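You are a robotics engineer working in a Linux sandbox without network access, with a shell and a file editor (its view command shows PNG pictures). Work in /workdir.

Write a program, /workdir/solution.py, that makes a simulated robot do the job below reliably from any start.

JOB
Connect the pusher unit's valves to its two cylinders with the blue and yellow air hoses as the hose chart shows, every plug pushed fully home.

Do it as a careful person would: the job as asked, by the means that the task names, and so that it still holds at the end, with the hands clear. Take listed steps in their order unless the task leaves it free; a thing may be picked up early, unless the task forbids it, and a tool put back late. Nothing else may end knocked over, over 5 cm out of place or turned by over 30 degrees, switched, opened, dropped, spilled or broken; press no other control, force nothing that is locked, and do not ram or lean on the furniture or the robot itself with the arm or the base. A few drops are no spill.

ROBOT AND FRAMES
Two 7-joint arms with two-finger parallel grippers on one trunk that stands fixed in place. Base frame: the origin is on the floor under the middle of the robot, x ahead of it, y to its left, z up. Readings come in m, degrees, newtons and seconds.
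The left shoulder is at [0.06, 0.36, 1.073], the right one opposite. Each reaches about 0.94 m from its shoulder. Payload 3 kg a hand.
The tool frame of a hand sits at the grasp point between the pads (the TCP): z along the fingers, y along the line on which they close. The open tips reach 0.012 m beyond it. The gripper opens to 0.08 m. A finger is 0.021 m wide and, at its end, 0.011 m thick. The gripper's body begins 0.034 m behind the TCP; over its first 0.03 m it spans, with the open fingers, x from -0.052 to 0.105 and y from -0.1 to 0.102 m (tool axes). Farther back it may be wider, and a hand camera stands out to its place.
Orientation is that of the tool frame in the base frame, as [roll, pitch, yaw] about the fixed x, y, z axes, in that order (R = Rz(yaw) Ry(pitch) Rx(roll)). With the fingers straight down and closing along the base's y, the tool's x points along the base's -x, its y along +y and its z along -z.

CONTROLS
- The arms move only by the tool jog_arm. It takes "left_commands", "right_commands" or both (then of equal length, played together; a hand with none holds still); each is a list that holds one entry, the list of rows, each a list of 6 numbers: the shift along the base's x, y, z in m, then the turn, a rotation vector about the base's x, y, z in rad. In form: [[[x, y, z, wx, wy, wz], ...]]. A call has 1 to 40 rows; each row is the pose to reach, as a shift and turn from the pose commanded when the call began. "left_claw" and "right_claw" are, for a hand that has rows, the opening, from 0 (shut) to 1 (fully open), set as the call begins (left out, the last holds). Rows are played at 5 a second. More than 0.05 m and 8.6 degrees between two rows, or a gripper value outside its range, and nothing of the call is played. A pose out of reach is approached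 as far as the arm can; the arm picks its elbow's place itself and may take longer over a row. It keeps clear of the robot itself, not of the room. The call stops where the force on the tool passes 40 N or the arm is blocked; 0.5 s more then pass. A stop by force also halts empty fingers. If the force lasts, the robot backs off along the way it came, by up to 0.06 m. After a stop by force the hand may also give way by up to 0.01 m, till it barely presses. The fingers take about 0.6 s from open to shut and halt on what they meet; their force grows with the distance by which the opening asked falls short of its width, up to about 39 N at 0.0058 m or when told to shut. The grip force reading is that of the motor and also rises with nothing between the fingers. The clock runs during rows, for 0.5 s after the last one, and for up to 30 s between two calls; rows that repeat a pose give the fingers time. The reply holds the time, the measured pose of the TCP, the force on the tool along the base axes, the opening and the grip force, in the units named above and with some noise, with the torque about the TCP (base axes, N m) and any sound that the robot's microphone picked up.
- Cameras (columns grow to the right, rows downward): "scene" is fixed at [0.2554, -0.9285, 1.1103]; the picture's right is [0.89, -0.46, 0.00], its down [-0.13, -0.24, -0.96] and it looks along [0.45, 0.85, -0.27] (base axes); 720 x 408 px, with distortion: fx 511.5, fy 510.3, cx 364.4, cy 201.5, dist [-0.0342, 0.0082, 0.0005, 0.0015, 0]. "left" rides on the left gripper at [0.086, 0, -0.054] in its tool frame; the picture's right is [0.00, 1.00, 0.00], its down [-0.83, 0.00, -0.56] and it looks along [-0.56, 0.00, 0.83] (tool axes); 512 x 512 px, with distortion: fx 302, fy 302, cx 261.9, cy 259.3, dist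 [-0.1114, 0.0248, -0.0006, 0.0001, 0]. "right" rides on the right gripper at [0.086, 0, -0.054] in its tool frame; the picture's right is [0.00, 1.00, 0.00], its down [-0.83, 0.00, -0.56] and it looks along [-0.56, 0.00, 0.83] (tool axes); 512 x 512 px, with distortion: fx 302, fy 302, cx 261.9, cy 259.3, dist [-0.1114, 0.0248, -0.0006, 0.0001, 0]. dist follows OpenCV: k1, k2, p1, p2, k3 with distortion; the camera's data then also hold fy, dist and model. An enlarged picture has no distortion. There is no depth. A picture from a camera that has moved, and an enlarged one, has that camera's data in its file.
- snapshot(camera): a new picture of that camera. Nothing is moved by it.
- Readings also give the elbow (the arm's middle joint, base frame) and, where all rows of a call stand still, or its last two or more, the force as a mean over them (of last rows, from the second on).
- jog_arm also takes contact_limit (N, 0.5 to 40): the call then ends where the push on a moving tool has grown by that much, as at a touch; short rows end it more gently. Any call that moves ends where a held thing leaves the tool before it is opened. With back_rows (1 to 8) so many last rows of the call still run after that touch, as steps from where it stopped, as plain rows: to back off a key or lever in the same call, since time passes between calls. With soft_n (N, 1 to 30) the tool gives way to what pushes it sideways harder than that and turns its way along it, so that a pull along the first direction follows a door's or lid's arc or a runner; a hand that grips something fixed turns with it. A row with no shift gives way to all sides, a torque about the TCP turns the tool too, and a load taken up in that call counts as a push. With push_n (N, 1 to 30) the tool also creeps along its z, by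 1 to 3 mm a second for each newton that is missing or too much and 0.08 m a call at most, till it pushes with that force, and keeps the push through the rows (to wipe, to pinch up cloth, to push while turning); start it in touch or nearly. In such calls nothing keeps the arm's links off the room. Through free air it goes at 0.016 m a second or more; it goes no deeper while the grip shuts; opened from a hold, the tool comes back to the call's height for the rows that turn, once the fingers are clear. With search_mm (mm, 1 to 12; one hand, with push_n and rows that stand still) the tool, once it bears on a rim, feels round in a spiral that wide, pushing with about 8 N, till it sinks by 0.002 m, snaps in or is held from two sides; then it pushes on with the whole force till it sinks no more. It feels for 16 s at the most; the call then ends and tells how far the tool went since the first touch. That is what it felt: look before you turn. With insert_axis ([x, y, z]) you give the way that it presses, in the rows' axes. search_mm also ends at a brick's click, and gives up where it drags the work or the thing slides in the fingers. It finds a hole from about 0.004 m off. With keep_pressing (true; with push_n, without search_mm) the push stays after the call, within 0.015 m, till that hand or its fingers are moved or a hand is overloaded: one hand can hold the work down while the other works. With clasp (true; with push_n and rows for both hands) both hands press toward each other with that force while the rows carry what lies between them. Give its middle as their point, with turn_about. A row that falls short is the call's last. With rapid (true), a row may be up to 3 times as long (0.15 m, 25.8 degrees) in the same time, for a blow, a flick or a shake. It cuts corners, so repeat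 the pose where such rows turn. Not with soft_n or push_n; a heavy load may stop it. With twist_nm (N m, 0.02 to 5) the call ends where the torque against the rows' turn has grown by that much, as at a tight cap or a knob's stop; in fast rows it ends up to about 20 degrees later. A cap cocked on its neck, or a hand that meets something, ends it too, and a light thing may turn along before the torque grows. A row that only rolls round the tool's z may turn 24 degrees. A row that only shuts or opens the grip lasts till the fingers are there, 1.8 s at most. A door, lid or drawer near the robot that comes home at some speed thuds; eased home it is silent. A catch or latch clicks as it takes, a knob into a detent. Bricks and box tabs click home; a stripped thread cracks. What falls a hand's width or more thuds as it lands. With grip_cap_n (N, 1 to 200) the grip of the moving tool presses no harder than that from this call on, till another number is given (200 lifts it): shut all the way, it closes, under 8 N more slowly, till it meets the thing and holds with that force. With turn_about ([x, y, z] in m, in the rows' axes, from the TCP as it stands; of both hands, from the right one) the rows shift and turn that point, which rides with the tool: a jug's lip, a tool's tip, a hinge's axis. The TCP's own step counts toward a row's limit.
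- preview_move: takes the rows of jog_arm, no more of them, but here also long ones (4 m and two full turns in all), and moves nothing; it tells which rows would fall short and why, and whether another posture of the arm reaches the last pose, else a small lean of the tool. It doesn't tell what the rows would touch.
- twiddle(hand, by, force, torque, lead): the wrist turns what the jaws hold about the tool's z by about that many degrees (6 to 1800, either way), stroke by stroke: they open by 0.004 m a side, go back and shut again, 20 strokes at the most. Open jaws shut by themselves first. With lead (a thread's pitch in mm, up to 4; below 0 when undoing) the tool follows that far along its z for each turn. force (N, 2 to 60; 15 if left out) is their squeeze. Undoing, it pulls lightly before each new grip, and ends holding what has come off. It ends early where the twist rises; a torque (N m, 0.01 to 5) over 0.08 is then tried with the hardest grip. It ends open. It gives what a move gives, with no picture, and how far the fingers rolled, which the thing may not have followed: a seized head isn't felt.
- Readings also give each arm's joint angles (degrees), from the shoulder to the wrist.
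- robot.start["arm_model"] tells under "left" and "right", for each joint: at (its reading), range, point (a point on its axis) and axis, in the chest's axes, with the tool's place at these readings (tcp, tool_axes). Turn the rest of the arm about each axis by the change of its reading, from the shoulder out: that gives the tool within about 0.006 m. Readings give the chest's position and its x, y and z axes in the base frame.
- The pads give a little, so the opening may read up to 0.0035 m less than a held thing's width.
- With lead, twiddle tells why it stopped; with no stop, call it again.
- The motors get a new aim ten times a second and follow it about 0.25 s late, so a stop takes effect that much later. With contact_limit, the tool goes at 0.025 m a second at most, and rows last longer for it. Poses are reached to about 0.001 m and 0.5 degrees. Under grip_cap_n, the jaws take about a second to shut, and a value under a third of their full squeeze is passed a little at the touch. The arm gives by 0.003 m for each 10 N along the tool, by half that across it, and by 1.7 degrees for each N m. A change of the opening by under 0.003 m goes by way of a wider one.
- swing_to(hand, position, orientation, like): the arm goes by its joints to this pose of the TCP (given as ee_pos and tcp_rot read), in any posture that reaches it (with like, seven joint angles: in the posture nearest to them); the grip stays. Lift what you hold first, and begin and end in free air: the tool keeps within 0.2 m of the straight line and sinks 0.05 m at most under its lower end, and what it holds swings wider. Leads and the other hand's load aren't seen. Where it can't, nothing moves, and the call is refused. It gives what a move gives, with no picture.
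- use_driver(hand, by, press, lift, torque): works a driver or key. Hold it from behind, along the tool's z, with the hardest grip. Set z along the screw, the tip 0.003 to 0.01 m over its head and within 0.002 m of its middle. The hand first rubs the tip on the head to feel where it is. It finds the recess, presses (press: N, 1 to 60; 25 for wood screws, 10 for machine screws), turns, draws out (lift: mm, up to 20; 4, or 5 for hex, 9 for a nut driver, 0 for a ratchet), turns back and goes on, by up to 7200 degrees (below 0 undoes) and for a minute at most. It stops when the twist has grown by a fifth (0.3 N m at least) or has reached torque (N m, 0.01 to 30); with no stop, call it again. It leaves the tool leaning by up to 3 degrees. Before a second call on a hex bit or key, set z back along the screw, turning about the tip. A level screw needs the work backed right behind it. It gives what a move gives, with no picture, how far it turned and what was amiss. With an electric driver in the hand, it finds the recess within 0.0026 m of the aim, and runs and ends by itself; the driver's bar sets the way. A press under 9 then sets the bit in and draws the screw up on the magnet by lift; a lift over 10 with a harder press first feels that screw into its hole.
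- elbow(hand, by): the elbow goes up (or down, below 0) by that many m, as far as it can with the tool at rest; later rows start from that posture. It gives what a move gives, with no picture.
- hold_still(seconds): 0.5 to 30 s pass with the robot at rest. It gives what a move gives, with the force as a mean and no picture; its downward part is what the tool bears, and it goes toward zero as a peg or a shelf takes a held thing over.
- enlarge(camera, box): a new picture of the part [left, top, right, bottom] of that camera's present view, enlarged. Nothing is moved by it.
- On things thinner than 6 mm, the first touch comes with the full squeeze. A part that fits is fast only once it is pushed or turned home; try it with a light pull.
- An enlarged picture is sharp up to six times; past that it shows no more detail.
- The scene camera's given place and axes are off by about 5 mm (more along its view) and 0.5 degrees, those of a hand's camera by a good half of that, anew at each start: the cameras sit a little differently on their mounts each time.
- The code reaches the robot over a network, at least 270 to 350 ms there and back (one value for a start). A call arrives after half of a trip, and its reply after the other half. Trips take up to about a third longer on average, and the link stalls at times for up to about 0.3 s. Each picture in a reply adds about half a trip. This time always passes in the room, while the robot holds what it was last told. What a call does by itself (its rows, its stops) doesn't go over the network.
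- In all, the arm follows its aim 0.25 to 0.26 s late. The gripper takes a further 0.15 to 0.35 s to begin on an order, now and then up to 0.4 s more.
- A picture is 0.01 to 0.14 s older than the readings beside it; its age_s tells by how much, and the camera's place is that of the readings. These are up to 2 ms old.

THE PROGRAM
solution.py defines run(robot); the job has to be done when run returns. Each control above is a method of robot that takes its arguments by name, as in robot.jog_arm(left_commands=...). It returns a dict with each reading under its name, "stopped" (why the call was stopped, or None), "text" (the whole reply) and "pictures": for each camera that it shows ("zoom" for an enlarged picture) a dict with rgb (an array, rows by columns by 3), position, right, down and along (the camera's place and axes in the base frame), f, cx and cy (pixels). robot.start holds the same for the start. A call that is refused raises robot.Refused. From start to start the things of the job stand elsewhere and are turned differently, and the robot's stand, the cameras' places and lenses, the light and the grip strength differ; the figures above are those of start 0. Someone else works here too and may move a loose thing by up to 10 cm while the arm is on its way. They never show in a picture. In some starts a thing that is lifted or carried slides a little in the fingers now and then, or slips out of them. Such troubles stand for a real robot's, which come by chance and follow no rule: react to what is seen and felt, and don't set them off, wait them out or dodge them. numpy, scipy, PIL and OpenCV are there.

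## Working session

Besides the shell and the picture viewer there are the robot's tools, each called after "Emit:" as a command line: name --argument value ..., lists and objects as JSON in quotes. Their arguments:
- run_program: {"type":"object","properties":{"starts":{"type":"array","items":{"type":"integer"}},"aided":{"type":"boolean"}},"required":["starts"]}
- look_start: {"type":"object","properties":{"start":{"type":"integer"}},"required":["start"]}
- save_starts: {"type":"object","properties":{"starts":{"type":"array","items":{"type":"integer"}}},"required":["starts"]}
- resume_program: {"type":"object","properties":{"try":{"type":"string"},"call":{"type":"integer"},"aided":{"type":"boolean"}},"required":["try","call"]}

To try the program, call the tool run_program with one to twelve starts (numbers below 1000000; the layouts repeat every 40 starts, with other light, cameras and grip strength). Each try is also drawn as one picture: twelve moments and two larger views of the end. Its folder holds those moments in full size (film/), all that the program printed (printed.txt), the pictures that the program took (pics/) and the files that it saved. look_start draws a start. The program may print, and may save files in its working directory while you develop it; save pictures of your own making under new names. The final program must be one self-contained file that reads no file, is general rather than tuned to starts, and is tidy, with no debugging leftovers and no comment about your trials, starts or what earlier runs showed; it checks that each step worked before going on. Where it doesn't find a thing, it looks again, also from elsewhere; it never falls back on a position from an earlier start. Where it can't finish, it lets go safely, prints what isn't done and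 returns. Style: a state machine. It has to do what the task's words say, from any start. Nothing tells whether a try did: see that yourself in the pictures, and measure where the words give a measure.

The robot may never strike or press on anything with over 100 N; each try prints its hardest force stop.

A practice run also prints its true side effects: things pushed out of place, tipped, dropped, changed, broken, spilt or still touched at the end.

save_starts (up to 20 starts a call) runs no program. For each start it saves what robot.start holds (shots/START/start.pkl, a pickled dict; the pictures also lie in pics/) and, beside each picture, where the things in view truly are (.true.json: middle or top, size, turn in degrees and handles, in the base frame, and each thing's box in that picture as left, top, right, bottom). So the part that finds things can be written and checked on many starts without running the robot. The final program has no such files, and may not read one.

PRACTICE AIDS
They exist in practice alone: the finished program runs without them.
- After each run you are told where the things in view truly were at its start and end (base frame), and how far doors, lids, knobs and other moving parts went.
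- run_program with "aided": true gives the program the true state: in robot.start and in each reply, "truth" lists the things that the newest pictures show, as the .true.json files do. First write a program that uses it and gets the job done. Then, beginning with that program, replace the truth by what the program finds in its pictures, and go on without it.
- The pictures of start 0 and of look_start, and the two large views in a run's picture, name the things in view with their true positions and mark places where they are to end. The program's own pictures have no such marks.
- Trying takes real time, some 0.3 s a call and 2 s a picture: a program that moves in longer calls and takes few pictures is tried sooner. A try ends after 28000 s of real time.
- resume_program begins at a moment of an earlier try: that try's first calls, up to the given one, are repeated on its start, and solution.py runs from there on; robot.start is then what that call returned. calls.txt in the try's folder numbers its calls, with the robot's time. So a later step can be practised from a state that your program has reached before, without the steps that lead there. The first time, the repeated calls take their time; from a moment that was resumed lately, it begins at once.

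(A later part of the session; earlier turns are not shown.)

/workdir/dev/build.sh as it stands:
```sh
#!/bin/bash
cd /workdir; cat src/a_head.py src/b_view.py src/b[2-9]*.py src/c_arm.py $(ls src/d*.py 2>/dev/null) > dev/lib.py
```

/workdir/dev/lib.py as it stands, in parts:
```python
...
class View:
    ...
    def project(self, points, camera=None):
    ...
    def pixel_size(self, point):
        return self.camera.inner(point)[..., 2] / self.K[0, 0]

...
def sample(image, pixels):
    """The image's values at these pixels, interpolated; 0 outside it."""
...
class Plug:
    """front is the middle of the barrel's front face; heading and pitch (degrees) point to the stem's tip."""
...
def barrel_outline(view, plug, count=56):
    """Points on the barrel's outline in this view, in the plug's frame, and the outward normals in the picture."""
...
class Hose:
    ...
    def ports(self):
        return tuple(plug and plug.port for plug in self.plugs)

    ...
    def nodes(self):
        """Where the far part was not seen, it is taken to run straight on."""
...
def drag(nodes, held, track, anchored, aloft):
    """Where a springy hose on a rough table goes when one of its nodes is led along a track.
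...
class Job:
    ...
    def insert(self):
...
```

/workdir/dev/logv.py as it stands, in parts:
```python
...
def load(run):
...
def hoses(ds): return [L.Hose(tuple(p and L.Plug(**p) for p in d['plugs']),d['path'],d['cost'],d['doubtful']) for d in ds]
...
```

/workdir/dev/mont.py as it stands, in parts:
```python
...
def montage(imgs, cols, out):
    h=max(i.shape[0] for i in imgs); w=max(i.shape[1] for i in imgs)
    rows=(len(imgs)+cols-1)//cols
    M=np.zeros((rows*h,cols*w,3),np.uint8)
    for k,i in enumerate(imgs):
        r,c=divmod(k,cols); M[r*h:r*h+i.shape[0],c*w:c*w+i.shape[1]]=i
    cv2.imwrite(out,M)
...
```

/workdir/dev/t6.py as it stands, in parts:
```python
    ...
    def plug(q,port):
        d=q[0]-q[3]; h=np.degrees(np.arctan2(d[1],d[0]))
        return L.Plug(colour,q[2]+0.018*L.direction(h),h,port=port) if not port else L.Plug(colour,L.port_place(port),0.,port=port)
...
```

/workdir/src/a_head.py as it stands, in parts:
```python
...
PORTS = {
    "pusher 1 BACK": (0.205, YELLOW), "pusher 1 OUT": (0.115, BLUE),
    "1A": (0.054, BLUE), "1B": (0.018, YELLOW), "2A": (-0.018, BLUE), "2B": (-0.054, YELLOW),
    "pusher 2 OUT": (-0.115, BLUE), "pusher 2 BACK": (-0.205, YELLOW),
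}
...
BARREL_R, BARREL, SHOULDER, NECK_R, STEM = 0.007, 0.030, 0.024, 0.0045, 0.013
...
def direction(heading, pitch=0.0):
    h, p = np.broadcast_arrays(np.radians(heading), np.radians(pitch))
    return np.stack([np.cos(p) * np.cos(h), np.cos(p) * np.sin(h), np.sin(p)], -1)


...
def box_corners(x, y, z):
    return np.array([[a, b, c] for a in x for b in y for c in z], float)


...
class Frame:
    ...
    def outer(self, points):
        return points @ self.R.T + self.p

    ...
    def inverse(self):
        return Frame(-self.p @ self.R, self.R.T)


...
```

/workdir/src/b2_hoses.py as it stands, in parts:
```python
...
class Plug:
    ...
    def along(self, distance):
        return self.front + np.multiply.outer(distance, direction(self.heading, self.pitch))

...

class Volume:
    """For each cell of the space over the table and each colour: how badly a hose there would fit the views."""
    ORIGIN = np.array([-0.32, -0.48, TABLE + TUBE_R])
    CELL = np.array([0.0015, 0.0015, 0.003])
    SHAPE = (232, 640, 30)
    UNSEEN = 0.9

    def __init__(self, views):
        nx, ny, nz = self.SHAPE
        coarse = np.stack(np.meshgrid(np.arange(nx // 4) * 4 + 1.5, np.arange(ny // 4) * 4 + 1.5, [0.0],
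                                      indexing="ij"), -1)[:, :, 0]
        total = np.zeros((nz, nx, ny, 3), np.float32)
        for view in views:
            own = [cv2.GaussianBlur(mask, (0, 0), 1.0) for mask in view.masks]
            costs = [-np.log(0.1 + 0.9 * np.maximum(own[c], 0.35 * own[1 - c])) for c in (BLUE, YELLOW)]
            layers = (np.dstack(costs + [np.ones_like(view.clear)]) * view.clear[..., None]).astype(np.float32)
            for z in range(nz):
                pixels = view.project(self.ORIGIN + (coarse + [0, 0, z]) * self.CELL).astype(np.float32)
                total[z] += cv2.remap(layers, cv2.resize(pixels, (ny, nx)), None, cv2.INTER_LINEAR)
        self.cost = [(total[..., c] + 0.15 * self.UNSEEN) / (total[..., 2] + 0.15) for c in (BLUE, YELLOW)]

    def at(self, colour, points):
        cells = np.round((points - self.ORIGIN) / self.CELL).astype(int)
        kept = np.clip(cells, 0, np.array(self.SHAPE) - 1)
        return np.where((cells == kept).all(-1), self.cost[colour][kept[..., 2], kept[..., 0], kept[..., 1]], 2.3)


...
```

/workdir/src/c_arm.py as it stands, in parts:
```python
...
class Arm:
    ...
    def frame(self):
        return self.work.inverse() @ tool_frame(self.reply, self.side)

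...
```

View /workdir/dev/m.png

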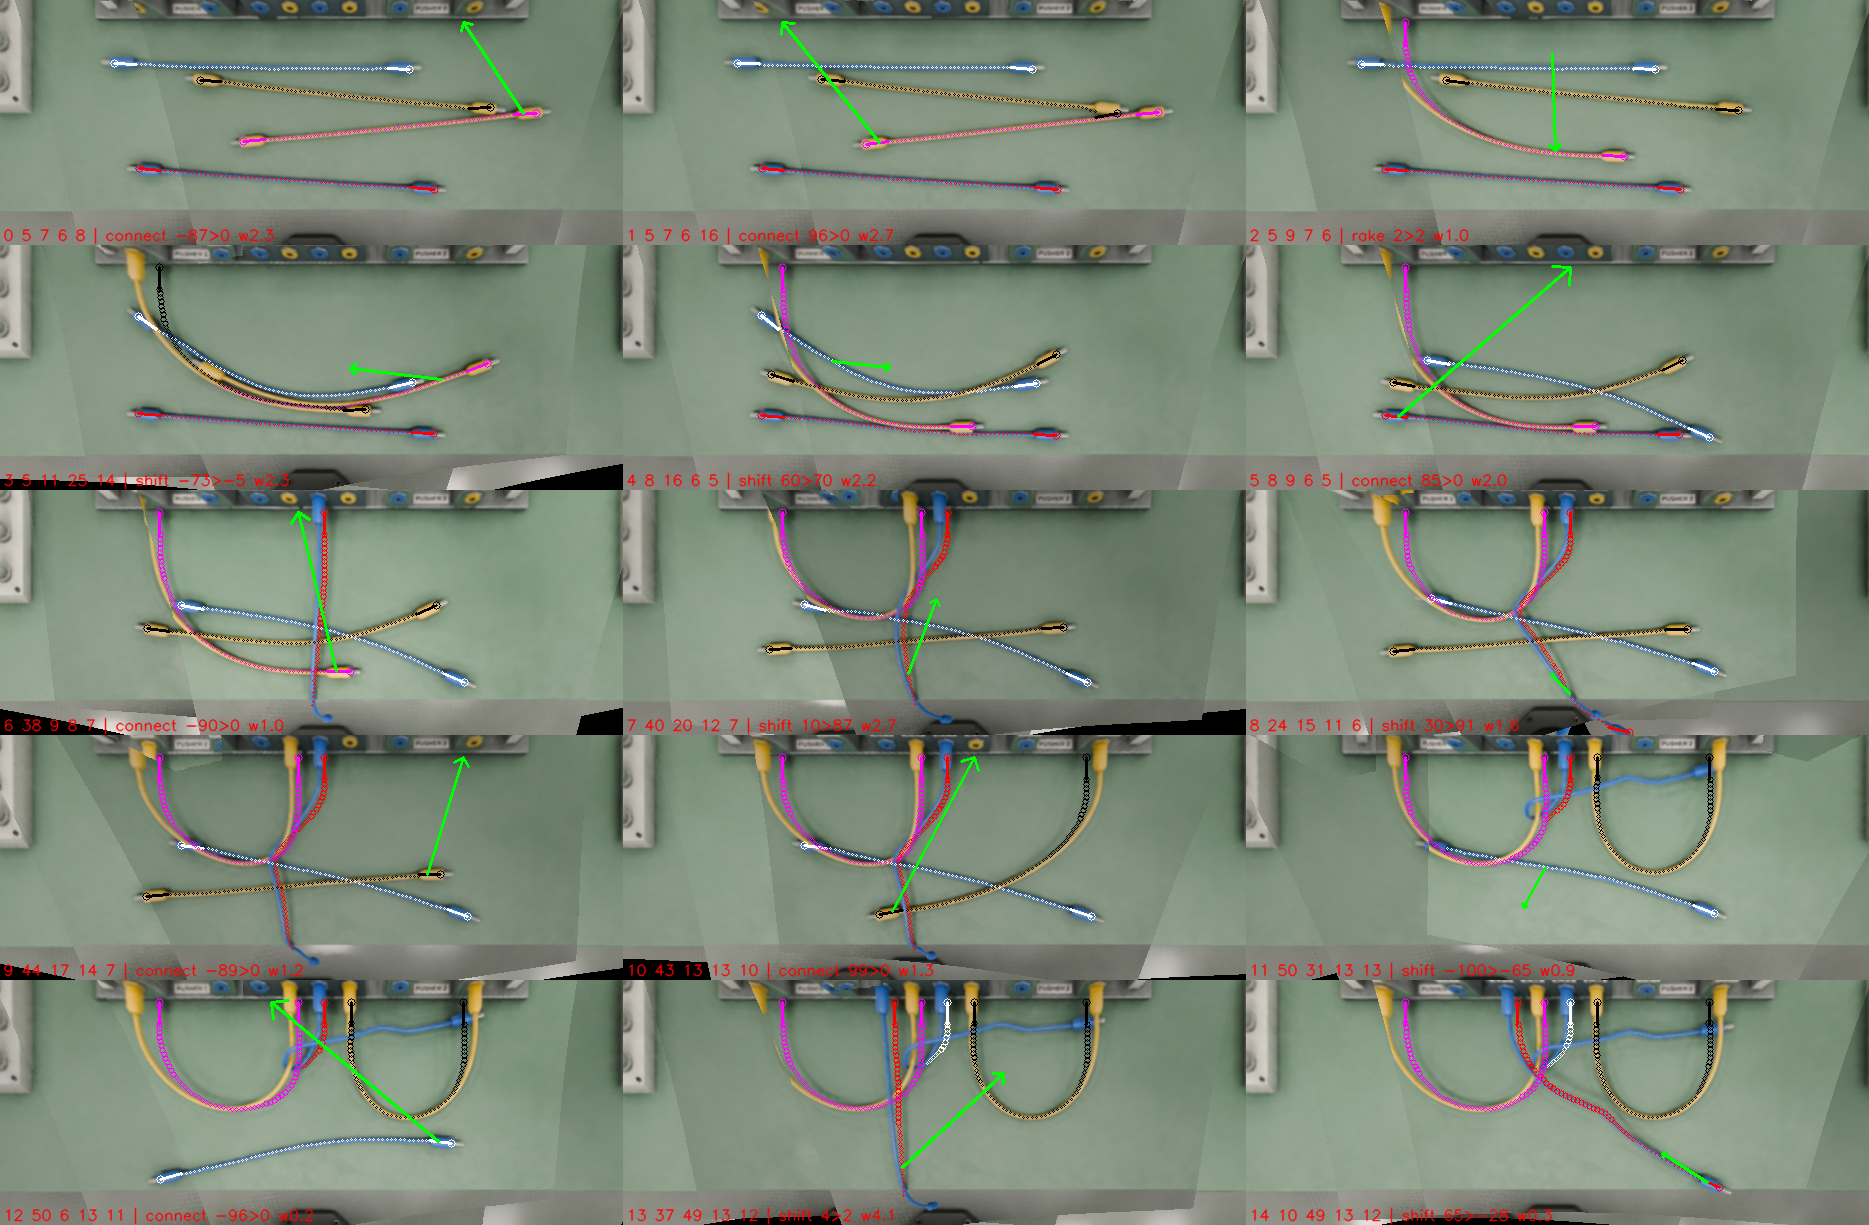

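```bash
cd /workdir; python3 dev/logv.py runs/011_start19 0 11; sed -n '1,400p' runs/011_start21/log.txt | awk '/^plan/{n++} n>=1&&n<=2' | grep -v "view" | cut -c1-250 | head -75
```

```text
plan (call 21)
   step connect 1 (None, None) 32 [-0.123, -0.286, -0.02, -86.626, 20.0] False pusher 2 BACK 2.30 cpu 1.7
approach (call 21)
   play 22 14 -> [-0.1232, -0.2863, 0.11] [-86.6, 20.0] at [-0.1231, -0.2865, 0.1106] [-86.7, 20.0] w 0.0222 F [-1.1, 0.7, 1.3] {'right_claw': 0.27499999999999997} t 47.3  
   play 23 7 -> [-0.1232, -0.2863, 0.0299] [-86.6, 20.0] at [-0.1235, -0.2866, 0.0291] [-86.5, 20.0] w 0.0222 F [0.5, 0.8, -1.1] {} t 49.5  
   fit: d [-1.2, 0.6, 0.0] tip [-1.2, 1.0, 0.0] dh 1.9 dp 0.0 q 0.85
descend (call 24)
   play 25 6 -> [-0.1233, -0.285, -0.0031] [-84.8, 20.0] at [-0.1229, -0.2849, -0.0032] [-84.9, 20.1] w 0.0222 F [1.0, 0.9, -0.4] {'contact_limit': 6} t 52.6  
   play 26 17 -> [-0.1233, -0.285, -0.0251] [-84.8, 20.0] at [-0.1232, -0.2846, -0.0207] [-84.9, 20.1] w 0.0222 F [0.1, 0.0, -1.0] {'contact_limit': 4} t 56.6 stopped in row 16 (right hand): the force on the tool changed by as much as was asked; the 
   play 27 2 -> [-0.1233, -0.285, -0.0201] [-84.8, 20.0] at [-0.124, -0.2848, -0.0208] [-84.4, 20.0] w 0.0222 F [1.0, 0.5, 0.6] {} t 57.8  
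grip (call 27)
   play 28 4 -> [-0.124, -0.2848, -0.0208] [-84.4, 20.0] at [-0.1238, -0.2851, -0.0208] [-84.4, 20.0] w 0.013 F [-0.1, 0.2, 0.1] {'right_claw': 0.0} t 59.4  
carry (call 28)
   play 29 16 -> [-0.073, -0.205, 0.035] [0.0, 20.0] at [-0.0729, -0.2047, 0.0358] [-0.3, 20.0] w 0.013 F [-0.1, 0.2, -0.7] {'contact_limit': 10} t 66.3  
inspect (call 29)
   play 30 5 -> [-0.04, -0.205, 0.0198] [0.0, 20.0] at [-0.0402, -0.2054, 0.019] [0.1, 19.9] w 0.013 F [0.5, -0.3, -0.5] {'contact_limit': 8} t 68.8  
   fit: d [1.9, 0.4, 1.4] tip [1.8, -0.2, 2.4] dh -2.6 dp 4.3 q 0.53
insert (call 31)
   play 32 4 -> [-0.0366, -0.2048, 0.0065] [0.0, 18.0] at [-0.0367, -0.2048, 0.0069] [0.1, 18.0] w 0.013 F [-0.6, -0.1, 0.5] {'contact_limit': 5} t 71.1  
   play 33 23 -> [-0.0106, -0.2048, 0.0065] [0.0, 18.0] at [-0.034, -0.2047, 0.0069] [0.1, 17.9] w 0.013 F [-2.5, 0.4, 0.7] {'contact_limit': 17} t 73.8 stopped in row 9 (right hand): the force on the tool changed by as much as was asked; the command
withdraw (call 33)
   play 34 5 -> [-0.04, -0.2047, 0.0069] [0.1, 17.9] at [-0.0392, -0.2053, 0.0075] [0.0, 17.9] w 0.013 F [0.4, 0.4, -0.2] {'contact_limit': 8} t 75.6  
inspect (call 34)
   play 35 3 -> [-0.0416, -0.2048, 0.0185] [0.0, 18.0] at [-0.0417, -0.2047, 0.0185] [0.1, 18.0] w 0.013 F [0.4, -0.2, 0.1] {'contact_limit': 8} t 77.0  
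   fit: d [-2.5, 0.1, 2.1] tip [-2.5, 0.2, 3.0] dh 0.4 dp 3.7 q 0.48
take_back (call 36)
   play 37 14 -> [-0.1233, -0.285, 0.035] [-84.8, 20.0] at [-0.1242, -0.2846, 0.0344] [-84.6, 20.1] w 0.013 F [-0.7, -0.2, 0.1] {'contact_limit': 10} t 83.7  
set_down (call 37)
   play 38 15 -> [-0.1242, -0.2846, -0.0186] [-84.6, 20.1] at [-0.1231, -0.2844, -0.0181] [-84.5, 20.0] w 0.013 F [0.2, 0.1, -0.6] {'contact_limit': 4} t 87.6  
release (call 38)
   play 39 4 -> [-0.1231, -0.2844, -0.0181] [-84.5, 20.0] at [-0.1233, -0.2844, -0.0184] [-85.1, 20.2] w 0.0218 F [-0.1, 0.6, -0.1] {'right_claw': 0.27499999999999997} t 89.2  
   play 40 10 -> [-0.1233, -0.2844, 0.11] [-85.1, 20.2] at [-0.124, -0.2847, 0.1102] [-84.9, 20.1] w 0.0218 F [-0.4, 0.5, 0.1] {} t 92.1  
survey (call 40)
   play 41 13 -> [-0.17, -0.22, 0.235] [0.0, 0.0] at [-0.1693, -0.22, 0.2347] [-0.0, 0.1] w 0.0797 F [0.0, 0.7, -1.0] {'right_claw': 1.0} t 95.5  
   play 43 5 -> [-0.1, -0.08, 0.21] [0.0, -15.0] at [-0.0996, -0.0798, 0.2099] [0.3, -15.3] w 0.0797 F [0.7, -0.4, -0.3] {'right_claw': 1.0} t 98.0  
   play 45 5 -> [-0.1, 0.08, 0.21] [0.0, -15.0] at [-0.1014, 0.0801, 0.2105] [-0.4, -14.7] w 0.0797 F [0.7, -0.5, 0.8] {'right_claw': 1.0} t 100.3  
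   play 47 5 -> [-0.17, 0.22, 0.235] [0.0, 0.0] at [-0.1706, 0.22, 0.2348] [0.1, -0.2] w 0.0797 F [-0.4, -0.2, -0.6] {'right_claw': 1.0} t 102.6  
   hoses [(0, (None, None), np.float64(5.3), False, True), (0, (None, None), np.float64(7.1), False, True), (1, (None, None), np.float64(6.4), False, True), (1, (None, None), np.float64(16.4), False, True)] cpu 8.9
plan (call 48)
   step connect 1 (None, None) 2 [-0.162, 0.075, -0.02, 95.654, 20.0] False pusher 1 BACK 2.68 cpu 1.6
approach (call 48)
   play 49 14 -> [-0.1621, 0.0745, 0.11] [95.7, 20.0] at [-0.1601, 0.0731, 0.1106] [95.8, 20.2] w 0.0221 F [0.2, 0.4, 0.9] {'right_claw': 0.27499999999999997} t 117.1  
   play 50 7 -> [-0.1621, 0.0745, 0.0299] [95.7, 20.0] at [-0.1633, 0.0756, 0.029] [95.5, 20.2] w 0.0221 F [0.3, 0.4, -0.6] {} t 119.3  
   fit: d [-1.2, 1.9, 0.0] tip [-1.2, 2.4, 0.0] dh 2.0 dp 0.0 q 0.65
descend (call 51)
   play 52 6 -> [-0.1633, 0.0732, -0.0031] [97.6, 20.0] at [-0.1624, 0.0737, -0.0033] [97.4, 19.6] w 0.0221 F [-0.1, -0.2, 0.0] {'contact_limit': 6} t 122.3  
   play 53 3 -> [-0.1633, 0.0732, -0.0031] [97.6, 20.0] at [-0.1638, 0.0729, -0.0029] [97.8, 20.2] w 0.0221 F [-0.6, 0.2, 0.6] {'contact_limit': 6} t 123.7  
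   play 54 3 -> [-0.1633, 0.0732, -0.0031] [97.6, 20.0] at [-0.1629, 0.0734, -0.0029] [97.8, 20.2] w 0.0221 F [-0.1, 0.0, -0.4] {'contact_limit': 6} t 125.1  
   play 55 17 -> [-0.1633, 0.0732, -0.0251] [97.6, 20.0] at [-0.1634, 0.0738, -0.0207] [97.4, 19.6] w 0.0221 F [-0.3, -0.5, 0.6] {'contact_limit': 4} t 128.9 stopped in row 15 (right hand): the force on the tool changed by as much as was asked; the c
   play 56 2 -> [-0.1633, 0.0732, -0.0201] [97.6, 20.0] at [-0.163, 0.0725, -0.0206] [97.9, 20.2] w 0.0221 F [-0.5, -0.6, 0.6] {} t 130.3  
grip (call 56)
   play 57 4 -> [-0.163, 0.0725, -0.0206] [97.9, 20.2] at [-0.163, 0.0725, -0.0206] [97.9, 20.2] w 0.0129 F [-1.1, 0.3, -0.5] {'right_claw': 0.0} t 131.9  
carry (call 57)
   play 58 18 -> [-0.073, 0.205, 0.035] [0.0, 20.2] at [-0.0742, 0.2055, 0.0356] [0.0, 19.9] w 0.0129 F [0.1, 0.8, 0.2] {'contact_limit': 10} t 141.4  
inspect (call 58)
   play 59 5 -> [-0.04, 0.205, 0.02] [0.0, 20.2] at [-0.0399, 0.2047, 0.019] [0.1, 20.6] w 0.0129 F [0.7, -0.4, 0.3] {'contact_limit': 8} t 144.0  
   fit: d [-1.2, 0.7, 0.2] tip [-1.2, 0.4, -0.5] dh -1.4 dp -3.1 q 0.54
insert (call 60)
   play 61 4 -> [-0.0342, 0.2046, 0.0068] [0.0, 23.3] at [-0.0353, 0.2053, 0.0085] [-0.4, 22.9] w 0.0129 F [-0.6, -0.5, 0.0] {'contact_limit': 5} t 146.2 stopped in row 4 (right hand): the force on the tool changed by as much as was asked; the comman
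withdraw (call 61)
   play 62 4 -> [-0.04, 0.2053, 0.0085] [-0.4, 22.9] at [-0.0398, 0.2055, 0.0085] [-0.4, 22.9] w 0.0129 F [0.3, -0.2, 0.1] {'contact_limit': 8} t 147.8  
inspect (call 62)
   play 63 3 -> [-0.0392, 0.2046, 0.0188] [0.0, 23.3] at [-0.0388, 0.204, 0.0181] [0.1, 23.2] w 0.0129 F [0.4, 0.1, -0.4] {'contact_limit': 8} t 149.3  
   fit: d [0.3, 1.2, -0.2] tip [0.3, 1.9, -0.3] dh 3.0 dp -0.2 q 0.52
insert (call 64)
   play 65 4 -> [-0.0346, 0.2027, 0.007] [0.0, 23.6] at [-0.0353, 0.2029, 0.0072] [-0.2, 23.7] w 0.0129 F [0.8, 0.1, -0.3] {'contact_limit': 5} t 151.5  
   play 66 3 -> [-0.0346, 0.2027, 0.007] [0.0, 23.6] at [-0.0343, 0.2029, 0.0069] [0.4, 23.4] w 0.0129 F [-2.2, 1.4, -0.6] {'contact_limit': 5} t 152.9  
   play 67 23 -> [-0.0086, 0.2027, 0.007] [0.0, 23.6] at [-0.0214, 0.2038, 0.0069] [0.1, 23.4] w 0.0129 F [-2.2, 2.3, -0.7] {'contact_limit': 17} t 157.2 stopped in row 17 (right hand): the force on the tool changed by as much as was asked; the comma
test_hold (call 67)
   play 68 9 -> [-0.0294, 0.2038, 0.0069] [0.1, 23.4] at [-0.0214, 0.2036, 0.0071] [0.3, 23.2] w 0.0129 F [-1.2, 3.0, -0.4] {'contact_limit': 6} t 158.5 stopped in row 2 (right hand): the force on the tool changed by as much as was asked; the command
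release (call 68)
   play 69 4 -> [-0.0214, 0.2036, 0.0071] [0.3, 23.2] at [-0.0218, 0.2025, 0.0076] [-0.1, 23.7] w 0.0215 F [-0.3, 0.0, 0.0] {'right_claw': 0.27499999999999997} t 160.5  
   play 70 8 -> [-0.0218, 0.2025, 0.11] [-0.1, 23.7] at [-0.0218, 0.202, 0.1091] [-0.1, 23.7] w 0.0215 F [0.2, 0.4, -0.4] {} t 162.9  
survey (call 70)
   play 71 6 -> [-0.17, 0.22, 0.235] [0.0, 0.0] at [-0.1696, 0.2209, 0.2366] [0.2, -0.1] w 0.0799 F [-0.6, -0.4, 1.2] {'right_claw': 1.0} t 165.0  
```

View /workdir/dev/m.png

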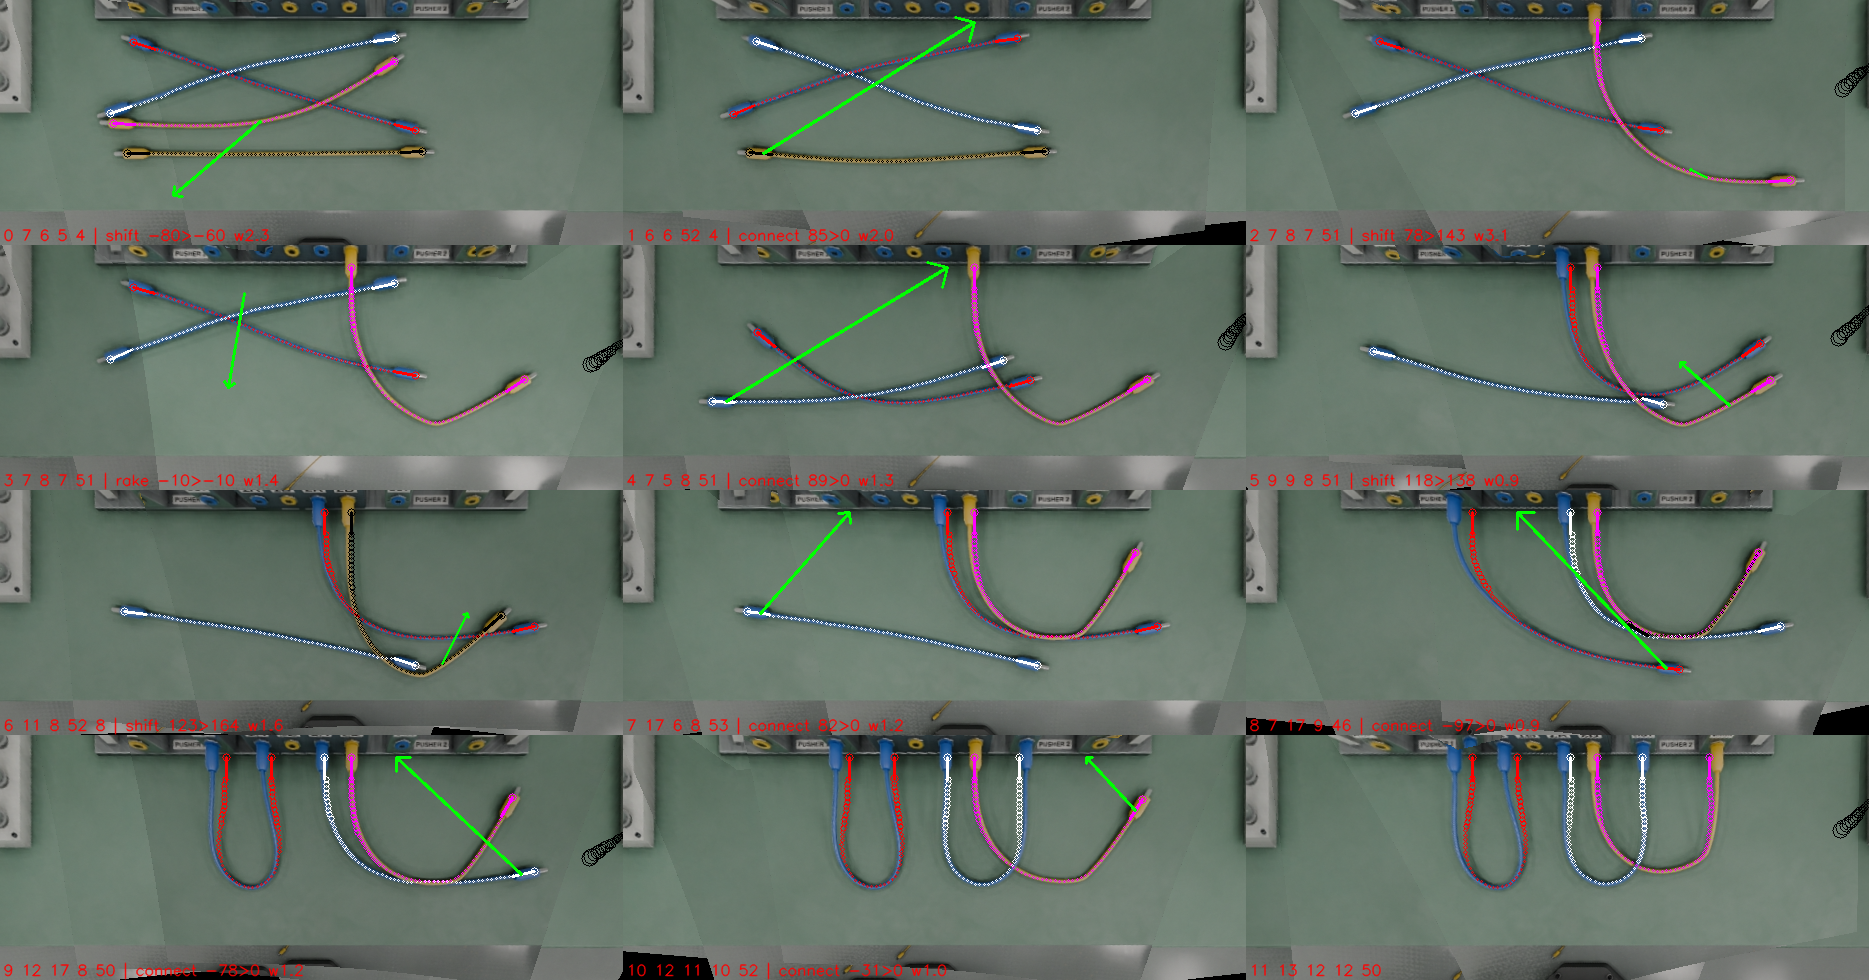

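```bash
cd /workdir; cat > dev/fitv.py <<'E'
import sys; sys.path.insert(0,'/workdir/dev')
from logv import *
def overlay(v,ps,size=300):
    im=v.rgb[...,::-1].copy()
    for p,c in zip(ps,[(0,0,255),(0,255,0),(255,255,255)]):
        pts,_=L.barrel_outline(v,p,80)
        for q in v.project(p.frame.outer(pts)): cv2.circle(im,(int(round(q[0])),int(round(q[1]))),1,c,-1)
    return cv2.resize(im[::-1,::-1],(size,size),interpolation=cv2.INTER_AREA)
if __name__=='__main__':
    ims=[]
    for run in sys.argv[1:]:
        LOG,view,fs=load(run)
        for e in LOG:
            if e[0]=='fit':
                v=view(e[1])
                if v.clear.min()>0 and abs(e[2]['front'][0]+0.022)<0.005: ims.append(overlay(v,[L.Plug(**e[2]),L.Plug(**e[3])]))
    montage(ims,6,'/workdir/dev/m.png')
E
python3 dev/fitv.py runs/011_start21 runs/011_start19; for r in runs/011_start21 runs/011_start19; do awk '/^inspect/{f=1} /fit:/{if(f)print; f=0} /^insert/{g=1} /^test_hold|^withdraw/{print "     " $1}' $r/log.txt; done; grep -h "snap" runs/011_start*/log.txt | cut -c1-150
```

```text
   fit: d [1.9, 0.4, 1.4] tip [1.8, -0.2, 2.4] dh -2.6 dp 4.3 q 0.53
     withdraw
   fit: d [-2.5, 0.1, 2.1] tip [-2.5, 0.2, 3.0] dh 0.4 dp 3.7 q 0.48
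   fit: d [-1.2, 0.7, 0.2] tip [-1.2, 0.4, -0.5] dh -1.4 dp -3.1 q 0.54
     withdraw
   fit: d [0.3, 1.2, -0.2] tip [0.3, 1.9, -0.3] dh 3.0 dp -0.2 q 0.52
     test_hold
   fit: d [2.3, 1.3, -0.9] tip [2.3, 1.1, -1.3] dh -0.6 dp -1.8 q 0.65
     test_hold
   fit: d [0.3, 1.1, -0.5] tip [0.3, 1.0, -0.9] dh -0.3 dp -1.7 q 0.68
     test_hold
   fit: d [-0.2, 0.8, -1.0] tip [-0.2, 0.5, -1.7] dh -1.1 dp -3.0 q 0.48
     test_hold
   fit: d [-0.6, 1.5, -0.3] tip [-0.6, 1.7, -0.9] dh 0.9 dp -2.9 q 0.67
     test_hold
   fit: d [3.0, 1.3, -0.8] tip [3.0, 1.3, -1.3] dh -0.3 dp -2.0 q 0.63
     test_hold
   fit: d [1.6, 0.4, -0.7] tip [1.6, 0.4, -0.8] dh 0.2 dp -0.7 q 0.72
     test_hold
   fit: d [2.6, -0.0, -0.1] tip [2.6, 0.1, -0.4] dh 0.5 dp -1.4 q 0.66
     test_hold
   fit: d [5.4, 0.3, -1.3] tip [5.4, 0.4, -0.6] dh 0.2 dp 2.9 q 0.68
     test_hold
   fit: d [3.5, 0.2, -1.4] tip [3.5, 0.1, -0.9] dh -0.2 dp 2.4 q 0.67
     test_hold
   fit: d [4.8, 0.3, -1.6] tip [4.8, 0.4, -1.4] dh 0.3 dp 0.9 q 0.65
     test_hold
   fit: d [4.3, 0.2, -2.0] tip [4.3, 0.3, -1.8] dh 0.2 dp 1.1 q 0.64
     test_hold
   play 71 23 -> [-0.0107, -0.0544, 0.0084] [0.0, 20.7] at [-0.0201, -0.0541, 0.0085] [0.0, 20.6] w 0.0125 F [-0.3, 0.8, 0.1] {'contact_limit': 17} t 
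   play 181 23 -> [-0.0118, -0.0181, 0.0084] [0.0, 21.3] at [-0.0218, -0.0179, 0.008] [0.1, 21.1] w 0.0124 F [-1.0, 1.8, -1.2] {'contact_limit': 17} t
   play 294 23 -> [-0.014, 0.1147, 0.0105] [0.0, 18.0] at [-0.0195, 0.115, 0.0101] [-0.0, 17.5] w 0.0123 F [-0.4, 1.1, -1.0] {'contact_limit': 17} t 7
   play 336 23 -> [-0.0121, 0.0539, 0.0104] [0.0, 18.0] at [-0.0187, 0.0542, 0.01] [-0.1, 17.7] w 0.0124 F [-1.2, 1.1, -0.8] {'contact_limit': 17} t 8
   play 375 23 -> [-0.0136, -0.1155, 0.0097] [0.0, 19.2] at [-0.0184, -0.115, 0.0094] [-0.2, 18.7] w 0.012 F [-2.0, 1.3, -1.0] {'contact_limit': 17} t
   play 416 24 -> [-0.0131, -0.2053, 0.0111] [0.0, 18.9] at [-0.0201, -0.2052, 0.01] [0.1, 18.4] w 0.012 F [-1.2, -0.1, -0.5] {'contact_limit': 17} t 
   play 67 23 -> [-0.0086, 0.2027, 0.007] [0.0, 23.6] at [-0.0214, 0.2038, 0.0069] [0.1, 23.4] w 0.0129 F [-2.2, 2.3, -0.7] {'contact_limit': 17} t 15
   play 165 23 -> [-0.0116, -0.0192, 0.0091] [0.0, 21.8] at [-0.0181, -0.0189, 0.0089] [0.3, 21.2] w 0.013 F [-1.2, 0.8, -0.1] {'contact_limit': 17} t
   play 207 23 -> [-0.0095, 0.017, 0.0082] [0.0, 21.4] at [-0.0196, 0.0172, 0.0083] [0.1, 20.8] w 0.0125 F [-0.5, 1.4, -1.3] {'contact_limit': 17} t 5
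   play 320 23 -> [-0.0092, -0.2056, 0.0077] [0.0, 23.3] at [-0.0205, -0.2059, 0.0072] [-0.1, 23.0] w 0.0128 F [0.3, 0.7, -1.3] {'contact_limit': 17} 
   play 363 23 -> [-0.0088, -0.0557, 0.0071] [0.0, 22.9] at [-0.0204, -0.0548, 0.0072] [0.3, 22.5] w 0.0127 F [-1.2, 1.2, -0.3] {'contact_limit': 17} 
   play 439 23 -> [-0.0123, 0.0528, 0.0092] [0.0, 22.2] at [-0.0214, 0.0529, 0.0086] [0.1, 22.0] w 0.0127 F [-1.5, 1.6, -1.2] {'contact_limit': 17} t 
```

View /workdir/dev/m.png

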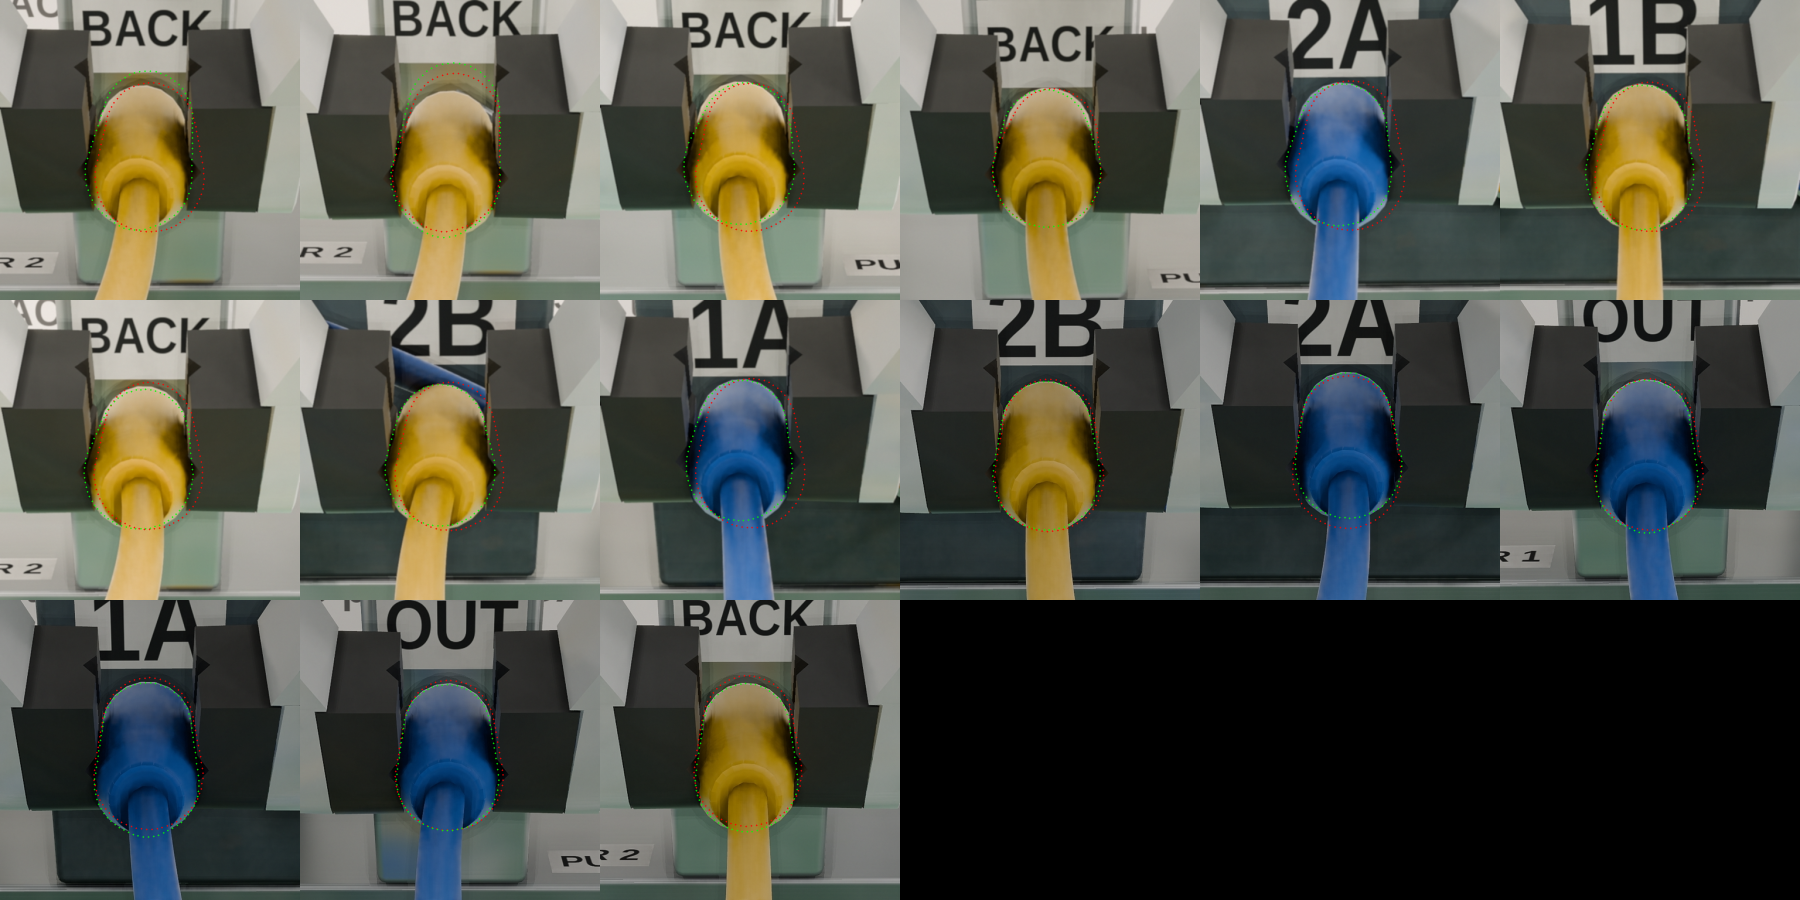

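```bash
cd /workdir; python3 - <<'E'
p='/workdir/src/b2_hoses.py'; s=open(p).read()
a=s.index('class Volume:')
s=s[:a]+'''def fit_held_plug(view, plug):
    """How a plug sits between the fingers, seen from behind: sideways, up and in pitch, by its outline's edges."""
    points, normals = barrel_outline(view, plug, 72)
    rgb = cv2.GaussianBlur(view.rgb.astype(np.float32), (0, 0), 1.0)
    inward = normals / view.pixel_size(plug.front)
    pivot = np.array([-SHOULDER / 2, 0, 0])
    best = np.zeros(3)
    for scale in (1.0, 0.3):
        steps = best + scale * box_corners(np.linspace(-0.0024, 0.0024, 13), np.linspace(-0.005, 0.005, 31),
                                           np.linspace(-15, 15, 21))
        axes = Rotation.from_euler("y", -steps[:, 2:], degrees=True).as_matrix()
        moved = np.einsum("bij,nj->bni", axes, points - pivot) + pivot + np.c_[0 * steps[:, 0], steps[:, :2]][:, None]
        pixels = view.project(plug.frame.outer(moved))
        inner, outer = (sample(rgb, pixels + side * 0.0004 * scale ** 0.5 * inward) for side in (-1, 1))
        edge = np.linalg.norm(inner - outer, axis=-1) / (np.linalg.norm(inner + outer, axis=-1) / 2 + 30)
        coloured = sample(view.masks[plug.colour], pixels - 0.0012 * inward)
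        score = (np.tanh(edge / 0.35) * (0.3 + 0.7 * coloured)).mean(1)
        k = np.argmax(score - 8 * np.abs(steps[:, 1]) - 0.003 * np.abs(steps[:, 2]))
        best = steps[k]
    middle = plug.frame.outer(pivot + [0, *best[:2]])
    pitch = plug.pitch + best[2]
    return Plug(plug.colour, middle - pivot[0] * direction(plug.heading, pitch), plug.heading, pitch, score[k])


'''+s[a:]
open(p,'w').write(s)
E
bash dev/build.sh; cat > dev/t7.py <<'E'
import sys,time; sys.path.insert(0,'/workdir/dev')
from fitv import *
ims=[]
for run in sys.argv[1:]:
    LOG,view,fs=load(run); prev=None
    for e in LOG:
        if e[0]=='step': first=True
        if e[0]=='fit':
            v=view(e[1])
            if v.clear.min()>0 and abs(e[2]['front'][0]+0.022)<0.005:
                if first: held=L.Plug(**e[2]).moved(v.tool.inverse())
                first=False
                p=held.moved(v.tool); t=time.time(); r=L.fit_held_plug(v,p)
                print((1000*p.frame.inner(r.front)).round(1),(1000*(p.frame.inner(r.along(L.STEM))))[1:].round(1),round(r.pitch-p.pitch,1),round(r.quality,2),round(time.time()-t,2))
                ims.append(overlay(v,[p,r]))
montage(ims,6,'/workdir/dev/m.png')
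E
python3 dev/t7.py runs/011_start21 runs/011_start19
```

```text
[-0.   1.4 -0.4] [ 1.4 -0.9] -2.0 0.62 0.56
[-0.   1.4 -0.4] [ 1.4 -0.8] -1.6 0.58 0.42
[-0.   1.5  0.2] [ 1.5 -0.1] -1.2 0.62 0.46
[-0.   1.5  0.2] [ 1.5 -0.1] -1.2 0.6 0.4
[-0.   1.4 -0.1] [ 1.4 -0.3] -0.6 0.67 0.45
[-0.   1.3 -0.1] [ 1.3 -0.2] -0.4 0.73 0.53
[-0.   1.1 -0.6] [ 1.1 -0.8] -1.0 0.57 0.39
[-0.   1.5 -0.2] [ 1.5 -0.5] -1.0 0.72 0.39
[-0.   1.5 -0.1] [ 1.5 -0.5] -1.8 0.66 0.4
[-0.   0.4 -0.2] [ 0.4 -0.4] -0.9 0.76 0.45
[-0.   0.1  0.6] [0.1 0.2] -1.5 0.71 0.48
[-0.   0.4 -0. ] [ 0.4 -0.2] -0.6 0.63 0.42
[-0.   0.2 -0.5] [ 0.2 -0.4] 0.4 0.73 0.4
[-0.   0.2 -0.3] [ 0.2 -0.5] -0.6 0.6 0.41
[-0.   0.1 -1. ] [ 0.1 -1.1] -0.6 0.68 0.4
```

```bash
cd /workdir; cat > dev/t8.py <<'E'
# fit the hose model to observed connects
import sys,time; sys.path.insert(0,'/workdir/dev')
from logv import *
def pairs(runs):
    out=[]
    for run in runs:
        LOG,_=pickle.load(open(run+'/log.pkl','rb')); last=None; pend=None
        for e in LOG:
            if e[0]=='survey':
                last=e
                if pend:
                    h,st=pend; pend=None
                    H=[x for x in hoses(e[2]) if st[6] in x.ports]
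                    if H and st[6] in e[3] and not h.ports[0]: out.append((run,h,st,H[0]))
            if e[0]=='step' and e[1]=='connect': pend=(hoses(last[2])[e[2]],e)
    return out
def predict(h,st,aloft=9):
    g=st[4]; y=L.PORTS[st[6]][0]
    tr=np.r_[np.linspace([*g[:2],0],[-0.073,y,-g[3]],10)[1:],[[-0.045,y,-g[3]],[-0.018,y,-g[3]]]]
    n=L.drag(h.nodes()[:,:2],np.array([st[3]]),tr[None],False,aloft)[0]
    return n if st[3]==2 else n[::-1]
if __name__=='__main__':
    P=pairs(sys.argv[1:]); print(len(P))
    for lam in (0.1,0.12,0.15,0.18,0.22,0.3):
        for pf in (1,3,6,12):
            row=[]
            for al in (9,14,19):
                L.SLACK_LENGTH,L.PLUG_FRICTION=lam,pf
                e=[np.linalg.norm(predict(h,st,al)-a.nodes()[:,:2],axis=1)[-8:].mean() for _,h,st,a in P if all(a.plugs)]
                row.append(round(1000*np.mean(e)))
            print(lam,pf,row,end=' | ')
        print()
E
python3 dev/t8.py runs/011_start21 runs/011_start19
```

```text
7
0.1 1 [34, 30, 25] | 0.1 3 [58, 57, 56] | 0.1 6 [74, 74, 75] | 0.1 12 [85, 85, 87] | 
0.12 1 [33, 31, 30] | 0.12 3 [34, 31, 27] | 0.12 6 [57, 56, 55] | 0.12 12 [76, 76, 77] | 
0.15 1 [59, 59, 62] | 0.15 3 [28, 27, 27] | 0.15 6 [26, 24, 22] | 0.15 12 [54, 53, 52] | 
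0.18 1 [102, 103, 108] | 0.18 3 [52, 52, 54] | 0.18 6 [26, 26, 26] | 0.18 12 [26, 25, 24] | 
0.22 1 [150, 151, 156] | 0.22 3 [102, 102, 104] | 0.22 6 [57, 57, 58] | 0.22 12 [25, 25, 25] | 
0.3 1 [200, 200, 202] | 0.3 3 [172, 173, 175] | 0.3 6 [137, 137, 138] | 0.3 12 [84, 84, 85] | 
```

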